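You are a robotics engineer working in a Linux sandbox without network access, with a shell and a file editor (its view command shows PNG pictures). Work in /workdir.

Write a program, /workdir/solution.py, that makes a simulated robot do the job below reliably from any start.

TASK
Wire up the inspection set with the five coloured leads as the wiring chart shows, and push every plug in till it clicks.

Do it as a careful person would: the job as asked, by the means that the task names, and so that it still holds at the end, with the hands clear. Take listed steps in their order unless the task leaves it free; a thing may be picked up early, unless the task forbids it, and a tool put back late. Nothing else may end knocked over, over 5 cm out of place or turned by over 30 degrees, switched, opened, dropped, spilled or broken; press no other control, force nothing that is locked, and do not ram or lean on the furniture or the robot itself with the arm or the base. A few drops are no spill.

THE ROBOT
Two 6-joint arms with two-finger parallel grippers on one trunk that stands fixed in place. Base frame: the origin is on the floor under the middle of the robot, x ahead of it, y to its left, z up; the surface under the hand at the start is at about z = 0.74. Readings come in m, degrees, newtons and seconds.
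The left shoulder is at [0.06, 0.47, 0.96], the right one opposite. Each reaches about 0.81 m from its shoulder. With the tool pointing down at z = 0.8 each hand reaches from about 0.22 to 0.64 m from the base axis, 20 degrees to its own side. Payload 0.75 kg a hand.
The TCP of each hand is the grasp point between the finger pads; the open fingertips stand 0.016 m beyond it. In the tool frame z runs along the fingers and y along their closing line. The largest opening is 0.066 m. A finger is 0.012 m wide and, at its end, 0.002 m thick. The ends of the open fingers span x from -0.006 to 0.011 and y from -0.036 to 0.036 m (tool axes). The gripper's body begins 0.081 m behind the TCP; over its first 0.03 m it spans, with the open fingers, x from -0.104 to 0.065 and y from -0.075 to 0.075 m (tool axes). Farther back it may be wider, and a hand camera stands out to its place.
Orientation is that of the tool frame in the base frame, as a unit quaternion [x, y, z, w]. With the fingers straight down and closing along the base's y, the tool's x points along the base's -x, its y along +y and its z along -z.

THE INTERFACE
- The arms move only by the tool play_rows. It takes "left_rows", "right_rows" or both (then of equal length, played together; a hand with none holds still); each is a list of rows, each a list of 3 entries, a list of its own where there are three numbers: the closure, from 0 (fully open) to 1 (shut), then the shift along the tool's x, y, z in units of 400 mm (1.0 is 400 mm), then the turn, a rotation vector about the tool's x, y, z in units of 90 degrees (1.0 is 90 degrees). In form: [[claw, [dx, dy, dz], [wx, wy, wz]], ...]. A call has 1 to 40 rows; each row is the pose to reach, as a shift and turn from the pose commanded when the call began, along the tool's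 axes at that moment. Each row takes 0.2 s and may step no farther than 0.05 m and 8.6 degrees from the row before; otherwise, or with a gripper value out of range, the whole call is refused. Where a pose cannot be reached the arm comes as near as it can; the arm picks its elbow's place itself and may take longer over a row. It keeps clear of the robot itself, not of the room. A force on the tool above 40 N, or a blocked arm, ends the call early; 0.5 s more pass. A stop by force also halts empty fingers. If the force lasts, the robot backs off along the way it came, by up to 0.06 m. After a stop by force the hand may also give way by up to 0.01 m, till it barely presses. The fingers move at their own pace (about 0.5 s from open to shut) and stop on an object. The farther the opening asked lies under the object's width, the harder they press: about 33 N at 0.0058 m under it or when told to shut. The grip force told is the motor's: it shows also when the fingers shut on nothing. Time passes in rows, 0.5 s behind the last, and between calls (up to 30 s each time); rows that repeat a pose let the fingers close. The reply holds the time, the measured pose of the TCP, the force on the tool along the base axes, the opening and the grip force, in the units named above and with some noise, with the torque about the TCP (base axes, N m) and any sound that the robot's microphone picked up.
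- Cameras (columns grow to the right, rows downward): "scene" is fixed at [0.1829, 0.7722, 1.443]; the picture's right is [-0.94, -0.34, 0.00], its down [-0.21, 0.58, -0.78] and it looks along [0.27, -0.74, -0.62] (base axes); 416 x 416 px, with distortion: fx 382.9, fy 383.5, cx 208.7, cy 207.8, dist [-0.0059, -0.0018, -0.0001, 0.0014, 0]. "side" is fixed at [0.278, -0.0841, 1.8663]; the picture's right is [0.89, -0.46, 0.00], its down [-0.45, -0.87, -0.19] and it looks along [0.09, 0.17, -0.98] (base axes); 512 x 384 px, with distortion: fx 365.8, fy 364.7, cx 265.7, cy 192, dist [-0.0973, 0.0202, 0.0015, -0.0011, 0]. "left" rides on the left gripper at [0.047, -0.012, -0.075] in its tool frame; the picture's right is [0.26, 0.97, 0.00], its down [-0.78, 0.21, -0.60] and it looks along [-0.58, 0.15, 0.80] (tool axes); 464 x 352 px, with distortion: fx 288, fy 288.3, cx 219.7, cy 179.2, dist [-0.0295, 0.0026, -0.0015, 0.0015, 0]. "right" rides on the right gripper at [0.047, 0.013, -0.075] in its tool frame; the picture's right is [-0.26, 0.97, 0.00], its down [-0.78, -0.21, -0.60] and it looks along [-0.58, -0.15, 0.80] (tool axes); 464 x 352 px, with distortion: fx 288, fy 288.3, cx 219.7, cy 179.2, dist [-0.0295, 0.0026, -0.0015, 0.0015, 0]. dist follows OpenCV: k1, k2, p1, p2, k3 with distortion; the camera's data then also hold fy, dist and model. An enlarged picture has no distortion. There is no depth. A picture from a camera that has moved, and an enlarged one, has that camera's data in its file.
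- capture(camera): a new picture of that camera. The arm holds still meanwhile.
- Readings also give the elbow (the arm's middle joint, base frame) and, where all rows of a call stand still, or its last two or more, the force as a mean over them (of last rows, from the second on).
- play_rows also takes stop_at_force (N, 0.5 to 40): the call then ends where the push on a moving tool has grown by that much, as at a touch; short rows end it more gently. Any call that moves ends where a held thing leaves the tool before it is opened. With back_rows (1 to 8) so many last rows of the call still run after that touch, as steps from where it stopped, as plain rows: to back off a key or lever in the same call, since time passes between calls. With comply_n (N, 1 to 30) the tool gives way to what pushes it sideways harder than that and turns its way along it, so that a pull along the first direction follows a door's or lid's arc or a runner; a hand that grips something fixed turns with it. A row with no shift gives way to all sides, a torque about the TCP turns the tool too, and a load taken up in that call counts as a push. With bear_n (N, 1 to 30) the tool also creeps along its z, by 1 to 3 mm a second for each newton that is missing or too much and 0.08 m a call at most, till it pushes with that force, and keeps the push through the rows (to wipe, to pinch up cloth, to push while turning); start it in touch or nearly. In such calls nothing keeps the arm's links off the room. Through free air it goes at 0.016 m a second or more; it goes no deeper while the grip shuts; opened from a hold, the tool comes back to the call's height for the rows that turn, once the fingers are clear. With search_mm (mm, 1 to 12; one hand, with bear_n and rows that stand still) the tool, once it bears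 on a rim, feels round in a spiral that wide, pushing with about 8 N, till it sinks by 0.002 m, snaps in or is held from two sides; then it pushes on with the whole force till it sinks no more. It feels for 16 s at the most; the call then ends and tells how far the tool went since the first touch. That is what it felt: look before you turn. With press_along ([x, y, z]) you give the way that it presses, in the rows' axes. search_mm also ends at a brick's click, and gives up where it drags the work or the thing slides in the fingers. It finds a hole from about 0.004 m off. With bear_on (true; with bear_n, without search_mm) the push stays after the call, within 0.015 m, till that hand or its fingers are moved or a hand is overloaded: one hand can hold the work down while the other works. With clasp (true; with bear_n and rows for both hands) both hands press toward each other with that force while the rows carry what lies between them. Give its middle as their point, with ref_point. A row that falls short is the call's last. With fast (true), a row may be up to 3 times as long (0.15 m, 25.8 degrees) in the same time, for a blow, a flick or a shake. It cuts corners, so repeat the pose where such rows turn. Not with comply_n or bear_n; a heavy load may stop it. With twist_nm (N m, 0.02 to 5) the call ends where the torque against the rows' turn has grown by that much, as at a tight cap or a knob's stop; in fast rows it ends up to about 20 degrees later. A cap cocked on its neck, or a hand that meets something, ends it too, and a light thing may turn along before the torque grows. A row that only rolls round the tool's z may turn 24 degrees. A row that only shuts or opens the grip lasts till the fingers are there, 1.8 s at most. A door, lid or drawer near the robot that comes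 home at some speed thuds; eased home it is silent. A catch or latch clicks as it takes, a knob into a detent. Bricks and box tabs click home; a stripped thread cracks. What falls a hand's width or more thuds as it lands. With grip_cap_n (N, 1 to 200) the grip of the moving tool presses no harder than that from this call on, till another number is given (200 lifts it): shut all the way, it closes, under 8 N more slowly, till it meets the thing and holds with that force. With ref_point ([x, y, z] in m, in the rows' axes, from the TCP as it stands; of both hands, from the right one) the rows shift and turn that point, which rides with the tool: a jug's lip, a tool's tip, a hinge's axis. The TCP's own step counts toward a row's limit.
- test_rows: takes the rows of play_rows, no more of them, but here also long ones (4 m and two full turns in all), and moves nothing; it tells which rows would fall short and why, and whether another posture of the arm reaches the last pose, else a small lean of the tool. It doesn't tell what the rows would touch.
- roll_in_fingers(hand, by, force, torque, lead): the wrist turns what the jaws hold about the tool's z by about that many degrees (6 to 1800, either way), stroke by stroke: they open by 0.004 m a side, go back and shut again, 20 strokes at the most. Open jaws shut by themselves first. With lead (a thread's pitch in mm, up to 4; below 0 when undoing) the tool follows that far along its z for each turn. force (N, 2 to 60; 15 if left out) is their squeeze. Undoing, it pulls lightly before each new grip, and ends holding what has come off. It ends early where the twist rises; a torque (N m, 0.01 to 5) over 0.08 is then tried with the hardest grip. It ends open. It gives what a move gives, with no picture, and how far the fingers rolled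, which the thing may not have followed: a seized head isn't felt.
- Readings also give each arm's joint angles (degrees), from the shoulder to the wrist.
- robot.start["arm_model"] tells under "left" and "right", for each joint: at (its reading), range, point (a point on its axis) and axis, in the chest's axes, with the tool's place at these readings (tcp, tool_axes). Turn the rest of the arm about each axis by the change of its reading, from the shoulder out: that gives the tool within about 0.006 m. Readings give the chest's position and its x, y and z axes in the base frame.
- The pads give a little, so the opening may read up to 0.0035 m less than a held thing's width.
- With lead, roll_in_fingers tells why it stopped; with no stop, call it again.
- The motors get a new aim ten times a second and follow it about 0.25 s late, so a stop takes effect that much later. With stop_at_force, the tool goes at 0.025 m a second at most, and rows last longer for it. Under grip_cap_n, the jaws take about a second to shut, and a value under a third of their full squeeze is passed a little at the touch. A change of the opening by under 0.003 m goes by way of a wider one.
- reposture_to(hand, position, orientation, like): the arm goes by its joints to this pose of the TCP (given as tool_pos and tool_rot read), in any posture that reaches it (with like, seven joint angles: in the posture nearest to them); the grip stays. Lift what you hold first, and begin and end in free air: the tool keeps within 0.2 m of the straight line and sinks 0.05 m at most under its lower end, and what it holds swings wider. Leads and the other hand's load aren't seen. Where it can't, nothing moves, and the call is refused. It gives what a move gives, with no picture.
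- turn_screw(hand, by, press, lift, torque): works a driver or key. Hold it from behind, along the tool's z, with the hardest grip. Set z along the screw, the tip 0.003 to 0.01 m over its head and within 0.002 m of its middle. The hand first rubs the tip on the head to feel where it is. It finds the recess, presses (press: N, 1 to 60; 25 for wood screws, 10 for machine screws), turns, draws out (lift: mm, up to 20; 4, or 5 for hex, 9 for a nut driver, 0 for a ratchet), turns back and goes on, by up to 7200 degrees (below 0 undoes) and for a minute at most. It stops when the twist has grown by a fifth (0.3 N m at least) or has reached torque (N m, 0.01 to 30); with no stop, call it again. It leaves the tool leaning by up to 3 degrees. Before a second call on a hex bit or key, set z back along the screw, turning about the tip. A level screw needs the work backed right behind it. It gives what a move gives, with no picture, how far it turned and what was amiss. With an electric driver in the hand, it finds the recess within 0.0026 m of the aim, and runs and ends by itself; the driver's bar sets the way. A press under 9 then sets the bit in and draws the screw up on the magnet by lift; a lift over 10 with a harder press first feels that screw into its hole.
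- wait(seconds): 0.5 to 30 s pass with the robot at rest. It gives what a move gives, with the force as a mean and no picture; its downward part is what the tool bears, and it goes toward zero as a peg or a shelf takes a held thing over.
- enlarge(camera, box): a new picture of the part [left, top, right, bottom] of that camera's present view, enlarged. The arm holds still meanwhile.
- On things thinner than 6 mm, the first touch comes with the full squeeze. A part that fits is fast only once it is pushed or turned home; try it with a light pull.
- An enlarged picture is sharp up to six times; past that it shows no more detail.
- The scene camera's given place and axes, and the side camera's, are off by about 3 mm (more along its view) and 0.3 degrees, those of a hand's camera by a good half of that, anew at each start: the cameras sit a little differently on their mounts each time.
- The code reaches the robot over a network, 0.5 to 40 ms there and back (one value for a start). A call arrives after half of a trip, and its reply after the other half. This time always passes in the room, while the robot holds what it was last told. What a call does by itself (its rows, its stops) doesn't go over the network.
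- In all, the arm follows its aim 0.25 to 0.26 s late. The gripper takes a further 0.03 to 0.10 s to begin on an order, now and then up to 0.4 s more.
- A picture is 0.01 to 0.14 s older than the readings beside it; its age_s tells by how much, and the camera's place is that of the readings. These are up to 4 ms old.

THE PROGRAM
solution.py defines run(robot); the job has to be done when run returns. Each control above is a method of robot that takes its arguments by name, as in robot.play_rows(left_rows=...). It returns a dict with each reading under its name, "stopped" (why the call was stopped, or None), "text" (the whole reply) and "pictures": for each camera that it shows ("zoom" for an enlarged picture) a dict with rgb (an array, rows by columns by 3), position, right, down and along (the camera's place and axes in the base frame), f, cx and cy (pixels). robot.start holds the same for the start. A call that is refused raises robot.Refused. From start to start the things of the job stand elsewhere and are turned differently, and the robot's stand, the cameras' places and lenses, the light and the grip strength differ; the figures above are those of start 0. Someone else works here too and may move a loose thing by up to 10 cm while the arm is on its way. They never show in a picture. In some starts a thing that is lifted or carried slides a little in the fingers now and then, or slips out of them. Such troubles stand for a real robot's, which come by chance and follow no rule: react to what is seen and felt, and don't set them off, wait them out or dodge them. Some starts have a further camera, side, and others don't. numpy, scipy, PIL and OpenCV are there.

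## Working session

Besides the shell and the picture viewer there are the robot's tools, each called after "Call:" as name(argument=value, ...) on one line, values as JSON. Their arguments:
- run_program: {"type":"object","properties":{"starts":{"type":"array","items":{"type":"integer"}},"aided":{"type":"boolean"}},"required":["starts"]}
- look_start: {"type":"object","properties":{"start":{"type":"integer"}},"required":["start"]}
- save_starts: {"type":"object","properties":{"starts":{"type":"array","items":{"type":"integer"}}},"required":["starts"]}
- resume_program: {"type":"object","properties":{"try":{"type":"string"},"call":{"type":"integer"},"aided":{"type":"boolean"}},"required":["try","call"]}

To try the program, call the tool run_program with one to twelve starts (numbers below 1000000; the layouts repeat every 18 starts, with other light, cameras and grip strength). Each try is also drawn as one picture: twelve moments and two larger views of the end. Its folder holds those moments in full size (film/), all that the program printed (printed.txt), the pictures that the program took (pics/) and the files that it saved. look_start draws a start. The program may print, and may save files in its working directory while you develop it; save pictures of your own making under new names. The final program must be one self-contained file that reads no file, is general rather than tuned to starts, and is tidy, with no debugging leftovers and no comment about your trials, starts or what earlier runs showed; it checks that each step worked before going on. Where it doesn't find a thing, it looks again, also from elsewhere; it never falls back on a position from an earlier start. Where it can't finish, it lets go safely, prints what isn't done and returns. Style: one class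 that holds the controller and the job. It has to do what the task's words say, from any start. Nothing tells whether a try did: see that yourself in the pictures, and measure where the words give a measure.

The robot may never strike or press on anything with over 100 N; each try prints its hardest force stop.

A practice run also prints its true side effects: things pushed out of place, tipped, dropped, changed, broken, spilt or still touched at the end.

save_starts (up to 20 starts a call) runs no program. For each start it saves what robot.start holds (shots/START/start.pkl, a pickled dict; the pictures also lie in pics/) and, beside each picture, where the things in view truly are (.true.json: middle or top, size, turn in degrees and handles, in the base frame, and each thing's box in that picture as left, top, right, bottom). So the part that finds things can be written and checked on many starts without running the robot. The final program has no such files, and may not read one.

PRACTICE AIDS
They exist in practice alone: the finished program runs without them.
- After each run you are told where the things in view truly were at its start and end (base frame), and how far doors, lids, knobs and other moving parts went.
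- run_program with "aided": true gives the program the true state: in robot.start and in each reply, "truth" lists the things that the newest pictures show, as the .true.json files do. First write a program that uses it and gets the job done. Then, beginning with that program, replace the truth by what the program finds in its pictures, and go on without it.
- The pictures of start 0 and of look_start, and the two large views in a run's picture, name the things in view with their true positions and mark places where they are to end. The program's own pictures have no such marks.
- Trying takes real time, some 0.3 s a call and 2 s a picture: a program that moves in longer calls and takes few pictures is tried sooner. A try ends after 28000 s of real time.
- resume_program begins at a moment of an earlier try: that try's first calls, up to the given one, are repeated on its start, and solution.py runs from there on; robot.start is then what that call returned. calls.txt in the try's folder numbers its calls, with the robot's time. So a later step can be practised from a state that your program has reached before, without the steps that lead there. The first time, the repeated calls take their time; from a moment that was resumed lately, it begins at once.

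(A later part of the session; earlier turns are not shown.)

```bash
        for arm in [arm] if arm else sorted(self.arms.values(), key=lambda a: abs(a.shoulder[1] - place[1])):
            side = np.sign(arm.shoulder[1])
            for tilt, heading in grid([-10, 0, 10, 20, 30], [0, -25]):
                target = tool_pose([*place[:2], TABLE_Z], np.radians(tilt), np.radians(heading * side) + turned)
                target = target @ pose([0.035, 0, -0.2])
                if self.strain(arm, target) < 3:
                    self.rise(arm, 0.85)
                    arm.claw = 0.0
                    self.travel(arm, target)
                    return self.note_plugs(arm)
        return None

    def survey(self, turned):
        """Looks over the table, the likeliest places first, till all the loose plugs are known."""
        row = device_frames(self.state)[2]
        places = list(apply(row, grid([-0.06, -0.13, -0.2, -0.27], np.arange(-0.52, 0.53, 0.13), [0])))
        visited = []
        while places:
            lacking = [colour for colour in PLUGS if self.missing(colour)]
            if not lacking:
                return
            ends = list(self.ends(lacking[0]).values()) or [self.home(k) for k in self.open_sockets(lacking[0])]
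            likely = self.last_seen.get(lacking[0], np.mean([end[:3, 3] for end in ends], 0) - [0.04, 0, 0])
            place = places.pop(np.argmin([np.linalg.norm((place - likely)[:2]) for place in places]))
            self.look_down(place, turned=turned)

    # ---------------------------------------------------------------- taking hold

    def sight_plug(self, arm, colour, plug, reach):
        """Measures a lying plug anew from close by; gives the picture and the plug's pose, or None."""
        view = self.look(arm)
        self.study_plates(view)
        fit = self.lying_plug(view, self.tinted(view, colour), colour, plug[:3, 3],
                              heading_of(plug) + np.radians([-12, -6, 0, 6, 12]), reach)
        return view, fit.pose if fit.match > 0.55 and fit.seen > 0.5 else None

    def close_on(self, arm, frame, hold, thickness):
        """Lowers the open fingers round a thing and shuts them; tells whether they hold that thickness."""
        arm.claw = claw_for(thickness + 0.013)
        for _ in range(4):
            if not self.move(arm, frame @ hold, step=0.008):
                return False
            miss = apply(inverse(frame), self.tool(arm)[:3, 3]) - hold[:3, 3]
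            if (np.abs(miss) < [0.003, 0.0015, 0.0012]).all():
                break
        self.grip(arm, 0.0)
        return abs(arm.width + 0.001 - thickness) < 0.0022

    def take(self, arm, colour, plug, hold):
        """Grips a plug whose pose was just measured, and notes how it sits in the fingers."""
        square = pose(plug[:3, 3], turn(2, heading_of(plug)))
        if not self.close_on(arm, square, hold, PLUGS[colour][0]):
            self.let_go(arm)
            return False
        sitting = inverse(self.tool(arm)) @ plug
        pitch = np.arctan2(sitting[2, 0], sitting[0, 0])
        sitting = pose(sitting[:3, 3] * [1, 0, 1], turn(1, -pitch))
        arm.held = SimpleNamespace(colour=colour, pose=inverse(self.seat(arm)) @ sitting)
        return True

    def let_go(self, arm):
        """Takes the load off the hand, opens it a little and draws it back."""
        self.send(arm, [arm.q + arm.lag[:, 0]] * 2)
        arm.held = None
        self.grip(arm, max(arm.width, 0.012) + 0.013)
        self.move(arm, self.tool(arm) @ pose([0, 0, -0.045]), step=0.012)

    def held_plug(self, arm):
        return self.tool(arm) @ self.seat(arm) @ arm.held.pose

    def watch(self, arm):
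        """Measures the row and how the plug sits in the fingers; tells whether the plug is still held."""
        held = arm.held
        if arm.width < 0.6 * min(PLUGS[held.colour][:2]):
            return False
        view = self.look(arm)
        self.study_plates(view)
        close = self.look_closely(arm, view, apply(self.held_plug(arm), [-0.008, 0, 0]), 3)
        to_close = inverse(close.from_tool) @ arm.mount
        image, guess = self.tinted(close, held.colour), to_close @ held.pose
        spread = [0.004, 0.001, 0.003, 0.01, 0.12, 0.015]
        fit = fit_plug(close, image, held.colour, guess, guess, spread)
        if fit.match < 0.7:
            turned = [guess @ pose(axes=turn(1, pitch)) for pitch in np.radians(np.arange(-35, 36, 5))]
            shifts = grid(np.arange(-0.016, 0.0161, 0.001), [0], np.arange(-0.007, 0.0071, 0.001)) @ guess[:3, :3].T
            for start in likeliest_plugs(close, image, held.colour, turned, shifts)[:4]:
                other = fit_plug(close, image, held.colour, start, start, spread)
                fit = other if other.match > fit.match + 0.05 else fit
        if fit.match > 0.45:
            held.pose = inverse(to_close) @ fit.pose
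        held.match = fit.match
        return True

    def carry(self, arm, plug):
        """Moves the held plug to a pose; tells whether it got there without its lead catching."""
        target = plug @ inverse(self.seat(arm) @ arm.held.pose)
        for _ in range(3):
            if self.move(arm, target, stop_at_force=14):
                return True
            if not self.reply["stopped"] or np.linalg.norm(self.reply[arm.hand + "_force"]) > 12:
                break
        return False

    def put_down(self, arm, spot):
        """Lays the held plug on the table at a place."""
        colour = arm.held.colour
        self.carry(arm, shifted(spot, [0, 0, CARRY_Z - 0.02 - spot[2, 3]]))
        target = spot @ inverse(self.seat(arm) @ arm.held.pose)
        lowest = apply(target, hand_points(0.015))[:, 2].min()
        self.carry(arm, shifted(spot, [0, 0, max(TABLE_Z + 0.002 - lowest, 0.001)]))
        self.loose[colour].append(level(self.held_plug(arm), colour))
        self.let_go(arm)

    def pull_clear(self, views, colour, plug):
        """Drags a plug out from under other leads, by its body or by a free stretch of its own lead."""
        count = self.leads_near(views, colour, plug, own=False)
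        stations = [(plug, PLUGS[colour][0], PLUGS[colour][1], 0.0022)]
        stations += [(frame, LEAD_THICKNESS, LEAD_THICKNESS, 0.0003) for frame in self.trace_lead(views[0], colour, plug)]
        anchors = [self.home(k) for k in self.seated if SOCKETS[k].colour == colour]
        options = []
        for rank, (frame, width, height, gap) in enumerate(stations):
            way = self.holds(frame, height, gap=gap)
            if way is None:
                continue
            hindrance = count(finger_room(frame, way.hold, width + 0.013))
            for angle, length in grid(np.radians([0, 30, -30, 60, -60, 90, -90]), [0.045, 0.07, 0.095]):
                drag = frame[:3, :3] @ turn(2, angle) @ [-length, 0, 0]
                end, rest = shifted(frame, drag), shifted(plug, drag)
                if (end[0, 3] < 0.25 or self.clearance(end @ way.hold, 0.03) < 0.003
                        or any(span(rest, anchor) > 0.87 * LEAD_LENGTH for anchor in anchors)):
                    continue
                passed = sum(count(finger_room(shifted(frame, share * drag), way.hold, width)) for share in (0.33, 0.67, 1))
                cost = 0.3 * min(hindrance, 60) + 0.03 * passed + 0.03 * count(head_room(rest, colour))
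                cost += 3 * self.crowding(colour, rest) + 0.25 * rank + abs(angle) + 10 * length
                options.append((cost + 0.3 * self.strain(way.arm, end @ way.hold), way, frame, width, drag))
        cost, way, frame, width, drag = min(options, key=lambda option: option[0], default=(np.inf,) * 5)
        if cost > 17:
            return False
        arm = way.arm
        self.rise(arm, 0.85)
        arm.claw = claw_for(width + 0.02)
        self.travel(arm, frame @ way.hold @ pose(HOVER))
        view, seen = self.sight_plug(arm, colour, plug, 0.01)
        if seen is not None:
            frame = shifted(frame, (seen[:3, 3] - plug[:3, 3]) * [1, 1, 0])
        self.move(arm, frame @ way.hold @ pose([0, 0, -0.02]))
        if self.close_on(arm, frame, way.hold, width):
            self.move(arm, shifted(self.tool(arm), drag + 0.003 * UP), stop_at_force=12)
        self.let_go(arm)
        return True

    # ---------------------------------------------------------------- plugging in

    def tip_place(self, arm, k):
        """Where the held plug's tip is in a socket's frame."""
        tip = apply(self.held_plug(arm), [HALF_BODY + PLUGS[arm.held.colour][2], 0, 0])
        return apply(inverse(socket_frames(self.state)[k]), tip)

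    def square_to(self, k, tip):
        """The pose of a plug that is square to its socket, with its tip at a place in the socket's frame."""
        return self.home(k) @ pose(np.array(tip) - [PLUGS[SOCKETS[k].colour][2], 0, 0])

    def bring_tip(self, arm, k, tip, **options):
        return self.move(arm, self.square_to(k, tip) @ inverse(self.seat(arm) @ arm.held.pose), **options)

    def line_up(self, arm, k, offset):
        """Brings the tip just before a socket, guided by pictures."""
        for stand in (0.012, 0.006):
            if not (self.bring_tip(arm, k, [-stand, *offset]) and self.watch(arm)):
                return False
        for _ in range(4):
            self.bring_tip(arm, k, [-0.002, *offset])
            if np.linalg.norm(self.tip_place(arm, k)[1:] - offset) < 0.0008:
                break
        return np.linalg.norm(self.tip_place(arm, k)[1:] - offset) < 0.003

    def push_home(self, arm, k, offset):
        """Pushes the plug along the socket's axis, harder whenever it stalls, till it clicks."""
        length, axis = PLUGS[arm.held.colour][2], socket_frames(self.state)[k][:3, 0]
        clicks, force = self.clicks, 1.0
        for _ in range(14):
            depth = self.tip_place(arm, k)[0]
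            moved = self.bring_tip(arm, k, [min(depth + 0.004, length + 0.002), *offset], push=force * axis)
            now = self.tip_place(arm, k)[0]
            if self.clicks > clicks:
                return True
            force += 4 * (now - depth < 0.0015)
            felt = -np.dot(self.reply[arm.hand + "_force"], axis)
            if not moved or felt > (28 if now > 0.003 else 17) or force > 26 or now > length + 0.005:
                break
        return False

    def plug_in(self, arm, k):
        """Tries the held plug in a socket, a little to one side after a miss, till it clicks."""
        for offset in np.array([(0, 0), (0, 0), (0, 1.5), (0, -1.5), (1.5, 0), (-1.5, 0)]) / 1000:
            if self.line_up(arm, k, offset) and self.push_home(arm, k, offset):
                return True
            self.bring_tip(arm, k, [-0.008, *offset], step=0.006)
            if not self.watch(arm):
                break
        return False

    def gap_at(self, arm, k):
        """How far a plug stands out of a socket, and its pose, by a picture; None where none is seen in it."""
        colour = SOCKETS[k].colour
        view = self.look(arm)
        self.study_plates(view)
        close = self.look_closely(arm, view, self.home(k)[:3, 3], 3)
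        to_camera, image = inverse(self.camera(close)), self.tinted(close, colour)
        home = to_camera @ self.home(k)
        shifts = grid(np.arange(-0.012, 0.0021, 0.001), *[np.arange(-0.002, 0.0021, 0.001)] * 2) @ home[:3, :3].T
        turned = [home @ pose(axes=turn(0, roll)) for roll in np.radians([0, -15, 15, -30, 30, 45])]
        fits = [fit_plug(close, image, colour, start, start, [0.003, 0.001, 0.001, 0.1, 0.03, 0.03])
                for start in likeliest_plugs(close, image, colour, turned, shifts)[:3]]
        fit = max(fits, key=lambda other: other.match)
        if fit.match < 0.5 or not shows_colour(close, fit.pose, colour):
            return None, None
        return -(inverse(home) @ fit.pose)[0, 3], self.camera(close) @ fit.pose

    def wire(self, k):
        """Does the next step toward filling a socket; tells whether it got anywhere."""
        colour = SOCKETS[k].colour
        width, height, _ = PLUGS[colour]
        plug = self.ends(colour)[k]
        direct = self.holds(plug, height, self.home(k))
        way = direct or self.holds(plug, height)
        self.last_seen[colour] = plug[:3, 3]
        steep = self.look_down(plug[:3, 3], way and way.arm) or self.look_down(plug[:3, 3])
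        fresh = [other for other in steep.plugs[colour] if apart(other, plug) < 0.015
                 and other[:3, 0] @ plug[:3, 0] > 0.97] if steep else []
        if not fresh:
            self.loose[colour] = [other for other in self.loose[colour] if other is not plug]
            return False
        if way is None:
            return self.pull_clear([steep], colour, fresh[0])
        arm, hold = way.arm, way.hold
        arm.claw = claw_for(width + 0.022)
        self.travel(arm, fresh[0] @ hold @ pose(HOVER))
        view, plug = self.sight_plug(arm, colour, fresh[0], 0.015)
        if plug is None:
            return False
        square = level(plug, colour)
        count = self.leads_near([steep, view], colour, square, own=True)
        if count(np.vstack([finger_room(square, hold, width + 0.013), head_room(square, colour)])) > 8 + 10 * self.drags[k]:
            self.drags[k] += 1
            return self.pull_clear([steep, view], colour, square)
        self.move(arm, square @ hold @ pose([0.002, 0, -0.025]))
        view, plug = self.sight_plug(arm, colour, square, 0.006)
        if plug is None or not self.take(arm, colour, plug, hold):
            return False
        self.loose[colour] = [other for other in self.loose[colour] if other is not fresh[0]]
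        return self.deliver(arm, k, square, direct is not None)

    def deliver(self, arm, k, origin, direct):
        """Takes the held plug to its socket, or to a place from which the other hand can."""
        colour = arm.held.colour
        free = self.rise(arm, CARRY_Z, stop_at_force=14) and self.watch(arm)
        if free and direct:
            free = self.carry(arm, self.square_to(k, [-0.018, 0, 0.035])) and self.watch(arm)
            if free and self.plug_in(arm, k):
                self.let_go(arm)
                self.seated.add(k)
                gap, _ = self.gap_at(arm, k)
                return True
        if arm.width < 0.6 * min(PLUGS[colour][:2]):
            self.last_seen[colour] = self.tool(arm)[:3, 3]
            self.let_go(arm)
            return False
        self.rise(arm, CARRY_Z - 0.01, stop_at_force=14)
        spot = self.resting_place(arm, k) if free else None
        if spot is None or not self.carry(arm, shifted(spot, [0, 0, CARRY_Z - spot[2, 3]])):
            spot = origin
        self.put_down(arm, spot)
        return spot is not origin and not direct

    def do_job(self):
        for arm in self.arms.values():
            self.anchor(arm)
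            self.park(arm)
        if not self.study_row():
            return
        for attempt in range(45):
            self.survey(turned=(0.0, 0.5, -0.5)[attempt % 3] * (self.setbacks.max() > 2))
            k = self.next_socket()
            if k is None:
                break
            colour = SOCKETS[k].colour
            self.setbacks[k] += not self.wire(k)
            if k in self.seated and self.loose[colour]:
                self.last_seen[colour] = self.loose[colour][0][:3, 3]
                self.look_down(self.last_seen[colour])
        for arm in self.arms.values():
            self.park(arm)
EOF
sed -i 's/^        self.setbacks = np.zeros(len(SOCKETS))/        self.last_seen = {}\n        self.setbacks, self.drags = np.zeros((2, len(SOCKETS)))/; ' src/c_est.py
sed -i '/^        visited = \[\]/d' src/f_job.py
python3 - <<'EOF'
s=open('/workdir/tmp/dev.py').read()
a=s.index("    def tag(s,t)")
s=s[:a]+'''    def send(s,arm,commands,**o):
        ok=Wiring.send(s,arm,commands,**o)
        if not ok: say('!STOP',len(s.p.log)-1,s.p.tag,s.reply['stopped'][:110],s.reply[arm.hand+'_force'])
        if s.reply.get('heard'): say('  heard',len(s.p.log)-1,s.reply['heard'],s.reply[arm.hand+'_force'])
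        return ok
    def follow(s,arm,path,*a,**k):
        ok=Wiring.follow(s,arm,path,*a,**k)
        T=forward(arm,arm.q)[0]; G=forward(arm,path[-1])[0]; e=(T-G)[:3,3]*1000
        say('     mv' if np.linalg.norm(e)<15 else '!far',len(s.p.log)-1,arm.hand[0],s.p.tag,'err',e.round(1),'F',s.reply[arm.hand+'_force'],'q',np.degrees(arm.q).round())
        return ok
    def make_view(s,arm,pic):
        s.p.log[-1][3].update(seated=set(s.seated),held=arm.held and (arm.held.colour,arm.held.pose.copy()),loose={c:list(v) for c,v in s.loose.items()})
        return Wiring.make_view(s,arm,pic)
    def leads_near(s,*a,**k):
        f=Wiring.leads_near(s,*a,**k)
        if not k['own']: return f
        def g(p):
            n=f(p); say('  cover',len(s.p.log)-1,n); return n
        return g
def PP(T): return f"({T[0,3]*1000:.0f},{T[1,3]*1000:.0f},{np.degrees(heading_of(T)):.0f})"
def brief(v):
    if isinstance(v,np.ndarray) and v.shape==(4,4): return PP(v)
    if isinstance(v,SimpleNamespace): return getattr(v,'hand','ns')[0]
    if isinstance(v,np.ndarray): return str((v*1000).round(1))
    if isinstance(v,(list,tuple)): return '['+' '.join(brief(x) for x in v)+']'
    if isinstance(v,float): return f'{v:.4f}'
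    return str(v)
def trace(name,level,post=None):
    f=getattr(Wiring,name)
    def g(s,*a,**k):
        old=s.p.tag; s.p.tag=name; n0=len(s.p.log)
        if level==0: say(f'{name} {n0}',*map(brief,a))
        try: r=f(s,*a,**k)
        finally: s.p.tag=old
        say(' '*level+('' if level else '=')+f'{name} {n0}-{len(s.p.log)-1}',*(map(brief,a) if level else []),'->',brief(r),post(s,r,*a) if post else '')
        return r
    setattr(Dev,name,g)
def _watch(s,r,a):
    if not r: return a.width
    G=s.seat(a)@a.held.pose
    return f"m{a.held.match:.2f} grip {(G[:3,3]*1000).round(1)} tilt {np.degrees(np.arctan2(G[2,0],-G[0,0])):.1f} w{a.width}"
trace('wire',0); trace('study_row',1,lambda s,r:s.state[ROW]*1000)
trace('note_plugs',3,lambda s,r,a:' '.join(c[0]+PP(p) for c in r.plugs for p in r.plugs[c]))
trace('watch',3,_watch); trace('line_up',2,lambda s,r,a,k,o:s.tip_place(a,k)*1000); trace('push_home',2,lambda s,r,a,k,o:s.tip_place(a,k)*1000)
trace('close_on',2,lambda s,r,a,*x:a.width)
for n in('pull_clear','put_down','resting_place','gap_at'): trace(n,1)
for n in('sight_plug','carry','let_go'): trace(n,3)
def run(robot):
    m=Dev(robot)
    try: m.do_job()
    except Exception: traceback.print_exc(); traceback.print_exc(file=LOG)
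    finally: m.p.save(); say('seated',sorted(m.seated)); print('seated',sorted(m.seated))
'''
open('/workdir/tmp/dev.py','w').write(s)
EOF
cat > tmp/build.sh <<'EOF'
cd /workdir; cat src/*.py tmp/dev.py > solution.py; cd tmp; python3 -c "
import sys; sys.dont_write_bytecode=True; sys.path.insert(0,'/workdir'); import solution"; rm -f dev.txt
EOF
sh tmp/build.sh; python3 -m pyflakes solution.py 2>&1 | head
```

```text
python3.13: No module named pyflakes
```

Call:
run_program(starts=[0,2], aided=true)

```text
start 0: the program ran to its end; ended at 1783 s after 887 calls; force stops 1, the hardest at 40 N; side effects: none; picture: runs/011_start0/film.png
truly, at the start (base frame, m): red lead middle [0.383, 0.244, 0.743]; red plug middle [0.453, 0.342, 0.747], turned -51.0 degrees; red plug middle [0.493, 0.292, 0.747], turned -51.0 degrees; white lead middle [0.362, 0.096, 0.743]; white plug middle [0.463, 0.166, 0.746], turned -71.0 degrees; white plug middle [0.484, 0.106, 0.746], turned -71.0 degrees; yellow lead middle [0.37, 0.01, 0.743]; yellow plug middle [0.482, 0.062, 0.746], turned -80.0 degrees; yellow plug middle [0.492, -0.001, 0.746], turned -80.0 degrees; green lead middle [0.316, -0.132, 0.743]; green plug middle [0.438, -0.114, 0.747], turned -97.0 degrees; green plug middle [0.43, -0.178, 0.747], turned -97.0 degrees; blue lead middle [0.227, -0.283, 0.742]; blue plug middle [0.335, -0.23, 0.746], turned -80.0 degrees; blue plug middle [0.347, -0.293, 0.746], turned -79.0 degrees
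truly, at the end (base frame, m): red lead middle [0.414, 0.361, 0.761]; red plug middle [0.528, 0.415, 0.78], turned -89.0 degrees; red plug middle [0.528, 0.31, 0.78], turned -90.0 degrees; white lead middle [0.415, 0.199, 0.761]; white plug middle [0.531, 0.25, 0.78], turned -90.0 degrees; white plug middle [0.53, 0.145, 0.78], turned -90.0 degrees; yellow lead middle [0.426, -0.025, 0.761]; yellow plug middle [0.53, 0.085, 0.78], turned -89.0 degrees; yellow plug middle [0.531, -0.135, 0.78], turned -91.0 degrees; green lead middle [0.399, -0.162, 0.753]; green plug middle [0.47, -0.027, 0.747], turned -49.0 degrees; green plug middle [0.53, -0.23, 0.78], turned -91.0 degrees; blue lead middle [0.375, -0.322, 0.751]; blue plug middle [0.374, -0.17, 0.746], turned -17.0 degrees; blue plug middle [0.527, -0.35, 0.779], turned -90.0 degrees; screw-in filter middle [0.34, 0.71, 0.746], turned -90.0 degrees
seated [0, 1, 2, 3, 4, 7, 8, 9]

start 2: the program ran to its end; ended at 4 s after 3 calls; force stops 0; side effects: none; picture: runs/011_start2/film.png
truly, at the start (base frame, m): red lead middle [0.375, 0.518, 0.743]; red plug middle [0.493, 0.545, 0.747], turned -92.0 degrees; red plug middle [0.491, 0.481, 0.747], turned -92.0 degrees; white lead middle [0.408, 0.306, 0.743]; white plug middle [0.514, 0.368, 0.746], turned -75.0 degrees; white plug middle [0.531, 0.306, 0.746], turned -75.0 degrees; yellow lead middle [0.35, 0.113, 0.743]; yellow plug middle [0.473, 0.116, 0.746], turned -104.0 degrees; yellow plug middle [0.458, 0.054, 0.746], turned -104.0 degrees; green lead middle [0.342, -0.039, 0.743]; green plug middle [0.463, -0.022, 0.747], turned -97.0 degrees; green plug middle [0.455, -0.085, 0.747], turned -97.0 degrees; blue lead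 middle [0.347, -0.146, 0.743]; blue plug middle [0.467, -0.137, 0.746], turned -101.0 degrees; blue plug middle [0.455, -0.2, 0.746], turned -101.0 degrees
truly, at the end (base frame, m): red lead middle [0.375, 0.518, 0.743]; red plug middle [0.493, 0.545, 0.747], turned -92.0 degrees; red plug middle [0.491, 0.481, 0.747], turned -92.0 degrees; white lead middle [0.408, 0.306, 0.743]; white plug middle [0.514, 0.368, 0.746], turned -75.0 degrees; white plug middle [0.531, 0.306, 0.746], turned -75.0 degrees; yellow lead middle [0.35, 0.113, 0.743]; yellow plug middle [0.473, 0.116, 0.746], turned -104.0 degrees; yellow plug middle [0.458, 0.054, 0.746], turned -104.0 degrees; green lead middle [0.342, -0.039, 0.743]; green plug middle [0.463, -0.022, 0.747], turned -97.0 degrees; green plug middle [0.455, -0.085, 0.747], turned -97.0 degrees; blue lead middle [0.347, -0.146, 0.743]; blue plug middle [0.467, -0.137, 0.746], turned -101.0 degrees; blue plug middle [0.455, -0.2, 0.746], turned -101.0 degrees
Traceback (most recent call last):
  File "solution.py", line 1512, in run
    try: m.do_job()
         ~~~~~~~~^^
  File "solution.py", line 1427, in do_job
    self.park(arm)
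    ~~~~~~~~~^^^^^
  File "solution.py", line 1010, in park
    self.travel(arm, tool_pose([0.32, 0.38 * np.sign(arm.shoulder[1]), 0.98], 0.1))
    ~~~~~~~~~~~^^^^^^^^^^^^^^^^^^^^^^^^^^^^^^^^^^^^^^^^^^^^^^^^^^^^^^^^^^^^^^^^^^^^
  File "solution.py", line 1004, in travel
    return self.move(arm, target)
           ~~~~~~~~~^^^^^^^^^^^^^
  File "solution.py", line 979, in move
    return self.follow(arm, path, **options)
           ~~~~~~~~~~~^^^^^^^^^^^^^^^^^^^^^^
  File "solution.py", line 1469, in follow
    ok=Wiring.follow(s,arm,path,*a,**k)
  File "solution.py", line 934, in follow
    lead = np.clip(arm.command - start, arm.lag[:, 0] - arm.lag[:, 1], arm.lag[:, 0] + arm.lag[:, 1])
                   ~~~~~~~~~~~~^~~~~~~
TypeError: unsupported operand type(s) for -: 'NoneType' and 'float'
seated []
```

```bash
cd /workdir; wc -l src/*.py tmp/dev.py; cat src/a_geom.py src/b_vision.py
```

```text
  122 src/a_geom.py
  187 src/b_vision.py
  216 src/b_wplug.py
  218 src/c_est.py
  139 src/c_find.py
  134 src/d_move.py
  114 src/e_plan.py
  311 src/f_job.py
   73 tmp/dev.py
 1514 total
import cv2
import numpy as np
from functools import lru_cache
from types import SimpleNamespace
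from scipy.spatial.transform import Rotation

HANDS = ("left", "right")
TABLE_Z = 0.74
UP = np.array([0.0, 0.0, 1.0])
MOTORS = [0, 1, 3, 4, 5, 6]

# A motor rests short of its command by a bias, plus or minus a share for friction; both are learnt on the way.
LAG = np.radians([[0, 0.17], [-1.3, 1.1], [-0.3, 0.4], [0, 0.15], [0, 0.3], [0, 0.1]])
LAG_SPREAD = np.radians([[0.1, 0.05], [0.4, 0.2], [0.2, 0.1], [0.2, 0.03], [0.15, 0.05], [0.2, 0.03]])
LAG_NOISE = np.radians([0.08, 0.08, 0.15, 0.35, 0.2, 0.35])
STIFFNESS = np.array([165, 200, 300, 50, 90, 50])


def unit(v):
    return v / np.maximum(np.linalg.norm(v, axis=-1, keepdims=True), 1e-12)


def turn(axis, angle):
    """Rotation matrix about the x (0), y (1) or z (2) axis."""
    c, s = np.cos(angle), np.sin(angle)
    i, j = (axis + 1) % 3, (axis + 2) % 3
    m = np.eye(3)
    m[i, i], m[i, j], m[j, i], m[j, j] = c, -s, s, c
    return m


def pose(position=(0, 0, 0), axes=None):
    m = np.eye(4)
    m[:3, 3] = position
    if axes is not None:
        m[:3, :3] = axes
    return m


def inverse(m):
    return pose(-m[:3, :3].T @ m[:3, 3], m[:3, :3].T)


def nudge(six):
    """Pose made of a shift and a rotation vector."""
    return pose(six[:3], cv2.Rodrigues(np.array(six[3:], float))[0])


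def rotation_vector(axes):
    return Rotation.from_matrix(axes).as_rotvec()


def apply(m, points):
    return np.asarray(points) @ m[:3, :3].T + m[:3, 3]


def shifted(m, offset):
    return pose(m[:3, 3] + offset, m[:3, :3])


def between(a, b, share):
    spin = rotation_vector(a[:3, :3].T @ b[:3, :3])
    return pose(a[:3, 3] + share * (b[:3, 3] - a[:3, 3]), a[:3, :3] @ cv2.Rodrigues(share * spin)[0])


def wrap(angle):
    return (angle + np.pi) % (2 * np.pi) - np.pi


def tool_pose(position, tilt, heading=0.0):
    """Fingers leaning forward from straight down by tilt, toward heading."""
    return pose(position, turn(2, heading) @ turn(1, np.pi - tilt))


def forward(arm, q):
    """Tool pose, Jacobian and joint places for motor angles q."""
    r1 = turn(2, arm.sense * q[0])
    r2 = r1 @ turn(1, q[1])
    r3 = r2 @ turn(1, q[2] - np.pi / 2)
    r4 = r3 @ turn(0, arm.sense * q[3])
    r5 = r4 @ turn(1, q[4])
    elbow = arm.shoulder + r2 @ arm.upper
    wrist = elbow + r3[:, 0] * arm.fore
    tip = wrist + r5[:, 0] * arm.reach
    axes = np.array([arm.sense * UP, r1[:, 1], r1[:, 1], arm.sense * r3[:, 0], r4[:, 1], arm.sense * r5[:, 0]])
    places = np.array([arm.shoulder, arm.shoulder, elbow, wrist, wrist, wrist])
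    jacobian = np.vstack([np.cross(axes, tip - places).T, axes.T])
    return pose(tip, r5 @ turn(0, arm.sense * q[5]) @ turn(1, np.pi / 2)), jacobian, places


def backward(arm, target):
    """Motor angles for a tool pose (elbow up, wrist bent down), or None when out of reach."""
    wrist = target[:3, 3] - target[:3, 2] * arm.reach - arm.shoulder
    upper, span = np.linalg.norm(arm.upper), np.linalg.norm(wrist)
    bend = (span ** 2 - upper ** 2 - arm.fore ** 2) / (2 * upper * arm.fore)
    if not -0.9 < bend < 0.985:
        return None
    bend = np.arccos(bend)
    crook = np.arctan2(arm.upper[0], arm.upper[2])
    azimuth = np.arctan2(wrist[1], wrist[0])
    q2 = np.arctan2(np.hypot(*wrist[:2]), wrist[2]) - np.arcsin(arm.fore * np.sin(bend) / span) - crook
    q3 = bend + crook
    m = (turn(2, azimuth) @ turn(1, q2 + q3 - np.pi / 2)).T @ target[:3, :3] @ turn(1, -np.pi / 2)
    return np.array([arm.sense * azimuth, q2, q3, arm.sense * np.arctan2(m[1, 0], -m[2, 0]),
                     np.arccos(np.clip(m[0, 0], -1, 1)), arm.sense * np.arctan2(m[0, 1], m[0, 2])])


def describe_arm(model, chest):
    """Link lengths and joint ranges from the robot's own arm model."""
    points, axes = np.array(model["point"]), np.array(model["axis"])
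    upper = points[3] - points[1]
    forearm = unit(points[5] - points[3])
    crook = np.radians(model["at"][3]) - np.arccos(unit(upper) @ forearm)
    return SimpleNamespace(
        shoulder=points[1] + chest, sense=np.sign(axes[0][2]),
        upper=np.linalg.norm(upper) * np.array([np.sin(crook), 0, np.cos(crook)]),
        fore=np.linalg.norm(points[5] - points[3]), reach=np.linalg.norm(model["tcp"] - points[5]),
        limits=np.radians(np.array(model["range"])[MOTORS]))


def claw_for(opening):
    return float(np.clip(1 - opening / 0.066, 0, 1))


# The inspection set from the robot's left to its right: width, height and depth of each housing, and
# each socket's place on the face (to the left of the middle) with the lead that the chart gives it.
DEVICES = (
    ("bar light", 0.068, 0.073, 0.16, ((0.0, "red"),)),
    ("light driver", 0.118, 0.083, 0.10, ((0.03, "red"), (-0.03, "white"))),
    ("computer", 0.248, 0.088, 0.15, ((0.09, "white"), (0.03, "yellow"), (-0.03, "green"), (-0.09, "blue"))),
    ("part sensor", 0.048, 0.078, 0.06, ((0.0, "yellow"),)),
    ("area camera", 0.058, 0.078, 0.07, ((0.0, "green"),)),
    ("depth camera", 0.098, 0.078, 0.05, ((0.0, "blue"),)),
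)
DEVICE_TOPS = (0, 0, 0, 0.005, 0.045, 0.003)
DEVICE_GAP = 0.04
DEVICE_FOOT = 0.001
PLATE_RIM = 0.002
SOCKET_HEIGHT = 0.039
LAMP_OFFSET = -0.0156
BEZELS = {"red": (0.0085,), "white": (0.0075,), "yellow": (0.0075,),
          "green": (0.0105, 0.0085), "blue": (0.0106, 0.0066)}
SOCKETS = [SimpleNamespace(device=i, name=device[0], offset=offset, colour=colour)
           for i, device in enumerate(DEVICES) for offset, colour in device[4]]

# Corners of a hull round one finger: tool x, distance outward from its pad, tool z.
FINGER = np.array([[0.009, 0, 0.017], [-0.002, 0, 0.017], [-0.019, 0, -0.062], [0.018, 0, -0.05],
                   [0.009, 0.003, 0.017], [0.015, 0.035, -0.022], [0.02, 0.09, -0.04], [-0.019, 0.09, -0.062]])

# The estimate: for each arm its joints' zero errors, sag, loose play and the camera's seat; then the row.
ZERO, SAG, PLAY, SEAT = np.arange(6), np.arange(6, 12), np.arange(12, 18), np.arange(18, 24)
ARM_STATES = 24
ROW = 2 * ARM_STATES + np.arange(3 + len(DEVICES) - 1)
PLAY_SPREAD = np.radians([0.25, 0.2, 0.2, 0.3, 0.3, 0.3])
ARM_SPREAD = np.r_[np.radians([1.5, 1.5, 1.5, 2, 2, 2]), np.radians([0.001, 0.8, 0.8, 0.5, 0.8, 0.001]), PLAY_SPREAD,
                   [0.0012] * 3, np.radians([0.2] * 3)]
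ROW_SPREAD = np.r_[0.03, 0.12, 0.05, [0.006] * (len(DEVICES) - 1)]


def project(view, points):
    """Pixels of points given in the camera's frame."""
    x, y = (points[:, :2] / np.maximum(points[:, 2:], 0.005)).T
    k1, k2, p1, p2, k3 = view.dist
    r = np.minimum(x * x + y * y, 2.0)
    s = 1 + r * (k1 + r * (k2 + r * k3))
    u = x * s + 2 * p1 * x * y + p2 * (r + 2 * x * x)
    v = y * s + 2 * p2 * x * y + p1 * (r + 2 * y * y)
    return np.c_[view.cx + view.fx * u, view.cy + view.fy * v]


def sample(image, pixels, method=cv2.INTER_LINEAR):
    if pixels.size == 0:
        return np.zeros(pixels.shape[:-1])
    lookup = np.clip(pixels, -9, 9999).astype(np.float32).reshape(len(pixels), -1, 2)
    return cv2.remap(image, lookup, None, method, borderMode=cv2.BORDER_REPLICATE).reshape(pixels.shape[:-1])


def in_clear(view, pixels, clear=None):
    """Which pixels lie in the picture and aren't hidden by the fingers."""
    clear = view.clear if clear is None else clear
    inside = (pixels > 1).all(-1) & (pixels < np.array(clear.shape[::-1]) - 2).all(-1)
    return inside & (sample(clear, pixels, cv2.INTER_NEAREST) > 0)


def resample(view, camera, origin, across, down, shape):
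    """The picture laid flat on a plane, and where it is seen. across and down are one cell's steps."""
    rows, columns = np.mgrid[:shape[0], :shape[1]]
    points = apply(inverse(camera), origin + columns.reshape(-1, 1) * across + rows.reshape(-1, 1) * down)
    pixels = project(view, points).reshape(*shape, 2)
    seen = in_clear(view, pixels) & (points[:, 2] > 0.02).reshape(shape)
    lookup = np.clip(pixels, -9, 9999).astype(np.float32)
    return cv2.remap(view.rgb, lookup, None, cv2.INTER_LINEAR, borderMode=cv2.BORDER_REPLICATE), seen


def peaks(score, radius, floor, most):
    """Rows and columns of the highest local maxima."""
    top = cv2.dilate(score, np.ones((2 * radius + 1,) * 2, np.uint8))
    found = np.argwhere((score >= top) & (score > floor))
    kept = []
    for spot in found[np.argsort(-score[tuple(found.T)])][:20 * most]:
        if all(np.abs(spot - other).max() > radius for other in kept):
            kept.append(spot)
    return kept[:most]


def best_step(strength, steps, reach):
    """Offset and height of the peak in each row of strength, preferring those near zero."""
    rows = np.arange(len(strength))
    last = len(steps) - 2
    j = np.argmax(strength * np.exp(-0.5 * (steps / reach[:, None]) ** 2), 1).clip(1, last)
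    for _ in range(3):
        j = (j + (strength[rows, j + 1] > strength[rows, j]) - (strength[rows, j - 1] > strength[rows, j])).clip(1, last)
    a, b, c = strength[rows, j - 1], strength[rows, j], strength[rows, j + 1]
    return steps[j] + (steps[1] - steps[0]) * np.clip(0.5 * (a - c) / (a - 2 * b + c - 1e-9), -0.5, 0.5), b


def picture_normals(view, points, tangents, outward):
    """Pixels of edge points (camera frame), the edge's unit normal there, and pixels per mm across it."""
    pixels = project(view, points)
    along = project(view, points + 0.001 * tangents) - pixels
    normals = unit(np.c_[along[:, 1], -along[:, 0]])
    scale = ((project(view, points + 0.001 * outward) - pixels) * normals).sum(1)
    return pixels, normals * np.sign(scale)[:, None], np.abs(scale)


def face_outline():
    """Light-to-dark edges of the plates: device, socket (or -1), place and normal as (left, up)."""
    edges = []
    for i, (_, width, height, _, _) in enumerate(DEVICES):
        half, top = width / 2 - PLATE_RIM, height - PLATE_RIM
        for u in np.linspace(0.004 - half, half - 0.004, int(width / 0.005)):
            edges += [(i, -1, u, top, 0, 1), (i, -1, u, PLATE_RIM, 0, -1)]
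        for v in np.linspace(0.007, top - 0.005, 13):
            edges += [(i, -1, half, v, 1, 0), (i, -1, -half, v, -1, 0)]
    for k, socket in enumerate(SOCKETS):
        bezel = BEZELS[socket.colour]
        ring = [(np.cos(t), np.sin(t)) for t in np.arange(24) * np.pi / 12]
        if len(bezel) == 1:
            rim = [(bezel[0] * c, bezel[0] * s, -c, -s) for c, s in ring]
        else:
            rim = [edge for t in np.linspace(-0.8, 0.8, 6) for s in (1, -1)
                   for edge in ((t * bezel[0], s * bezel[1], 0, -s), (s * bezel[0], t * bezel[1], -s, 0))]
        edges += [(socket.device, k, socket.offset + u, SOCKET_HEIGHT + v, a, b) for u, v, a, b in rim]
    edges = np.array(edges)
    flat = np.zeros((len(edges), 1))
    return SimpleNamespace(device=edges[:, 0].astype(int), socket=edges[:, 1].astype(int),
                           place=np.hstack([flat, edges[:, 2:4]]), normal=np.hstack([flat, edges[:, 4:6]]))


def device_frames(state):
    """Pose of each device: origin at the foot of its face, x into it, y to the left."""
    x, y, heading = state[ROW[:3]]
    widths = np.array([device[1] for device in DEVICES])
    places = widths / 2 - np.cumsum(widths + np.r_[0, state[ROW[3:]]])
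    row = pose([x, y, TABLE_Z + DEVICE_FOOT], turn(2, heading))
    return np.array([row @ pose([0, place, 0]) for place in places - places[2]])


def socket_frames(state):
    frames = device_frames(state)
    return np.array([frames[s.device] @ pose([0, s.offset, SOCKET_HEIGHT]) for s in SOCKETS])


def on_devices(state, devices, points):
    frames = device_frames(state)[devices]
    return np.einsum("nij,nj->ni", frames[:, :3, :3], points) + frames[:, :3, 3]


def joint_errors(arm, q, state):
    """How far each joint truly stands from its motor's reading."""
    tool, jacobian, places = forward(arm, q)
    masses = ((places[2], 0.9, 2), (places[3], 0.8, 3), (0.5 * (places[3] + tool[:3, 3]), 1.0, 6))
    load = np.zeros(6)
    for place, mass, carriers in masses:
        load[:carriers] += mass * (np.cross(place - places, -UP) * jacobian[3:].T).sum(1)[:carriers]
    own = state[arm.states]
    return own[ZERO] + own[PLAY] + own[SAG] * load / [1, 0.7, 0.4, 0.05, 0.05, 1]


def true_tool(arm, q, state):
    return forward(arm, q + joint_errors(arm, q, state))[0]


def slopes(function, values, which):
    """Value of a function and its derivatives by some of its arguments."""
    base = function(values)
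    columns = []
    for i in which:
        moved = values.copy()
        moved[i] += 1e-5
        columns.append((function(moved) - base) / 1e-5)
    return base, np.stack(columns, -1)


def robust_update(misfit, start, prior, cov, which, noise, rounds=3):
    """Gauss-Newton steps on a Gaussian prior and misfits with outliers; gives values and covariance."""
    values = start.copy()
    for _ in range(rounds):
        error, part = slopes(misfit, values, which)
        jacobian = np.zeros((len(error), len(values)))
        jacobian[:, which] = part
        step = np.zeros(len(values))
        for lenience in (9, 4, 1, 1):
            weight = 1 / (noise ** 2 + (error + jacobian @ step) ** 2 / (2 * lenience))
            gain = np.linalg.inv(np.eye(len(values)) + cov @ (jacobian.T * weight) @ jacobian)
            step = gain @ (prior - values - cov @ (jacobian.T @ (weight * error)))
        values = values + step
    after = gain @ cov
    return values, (after + after.T) / 2
```

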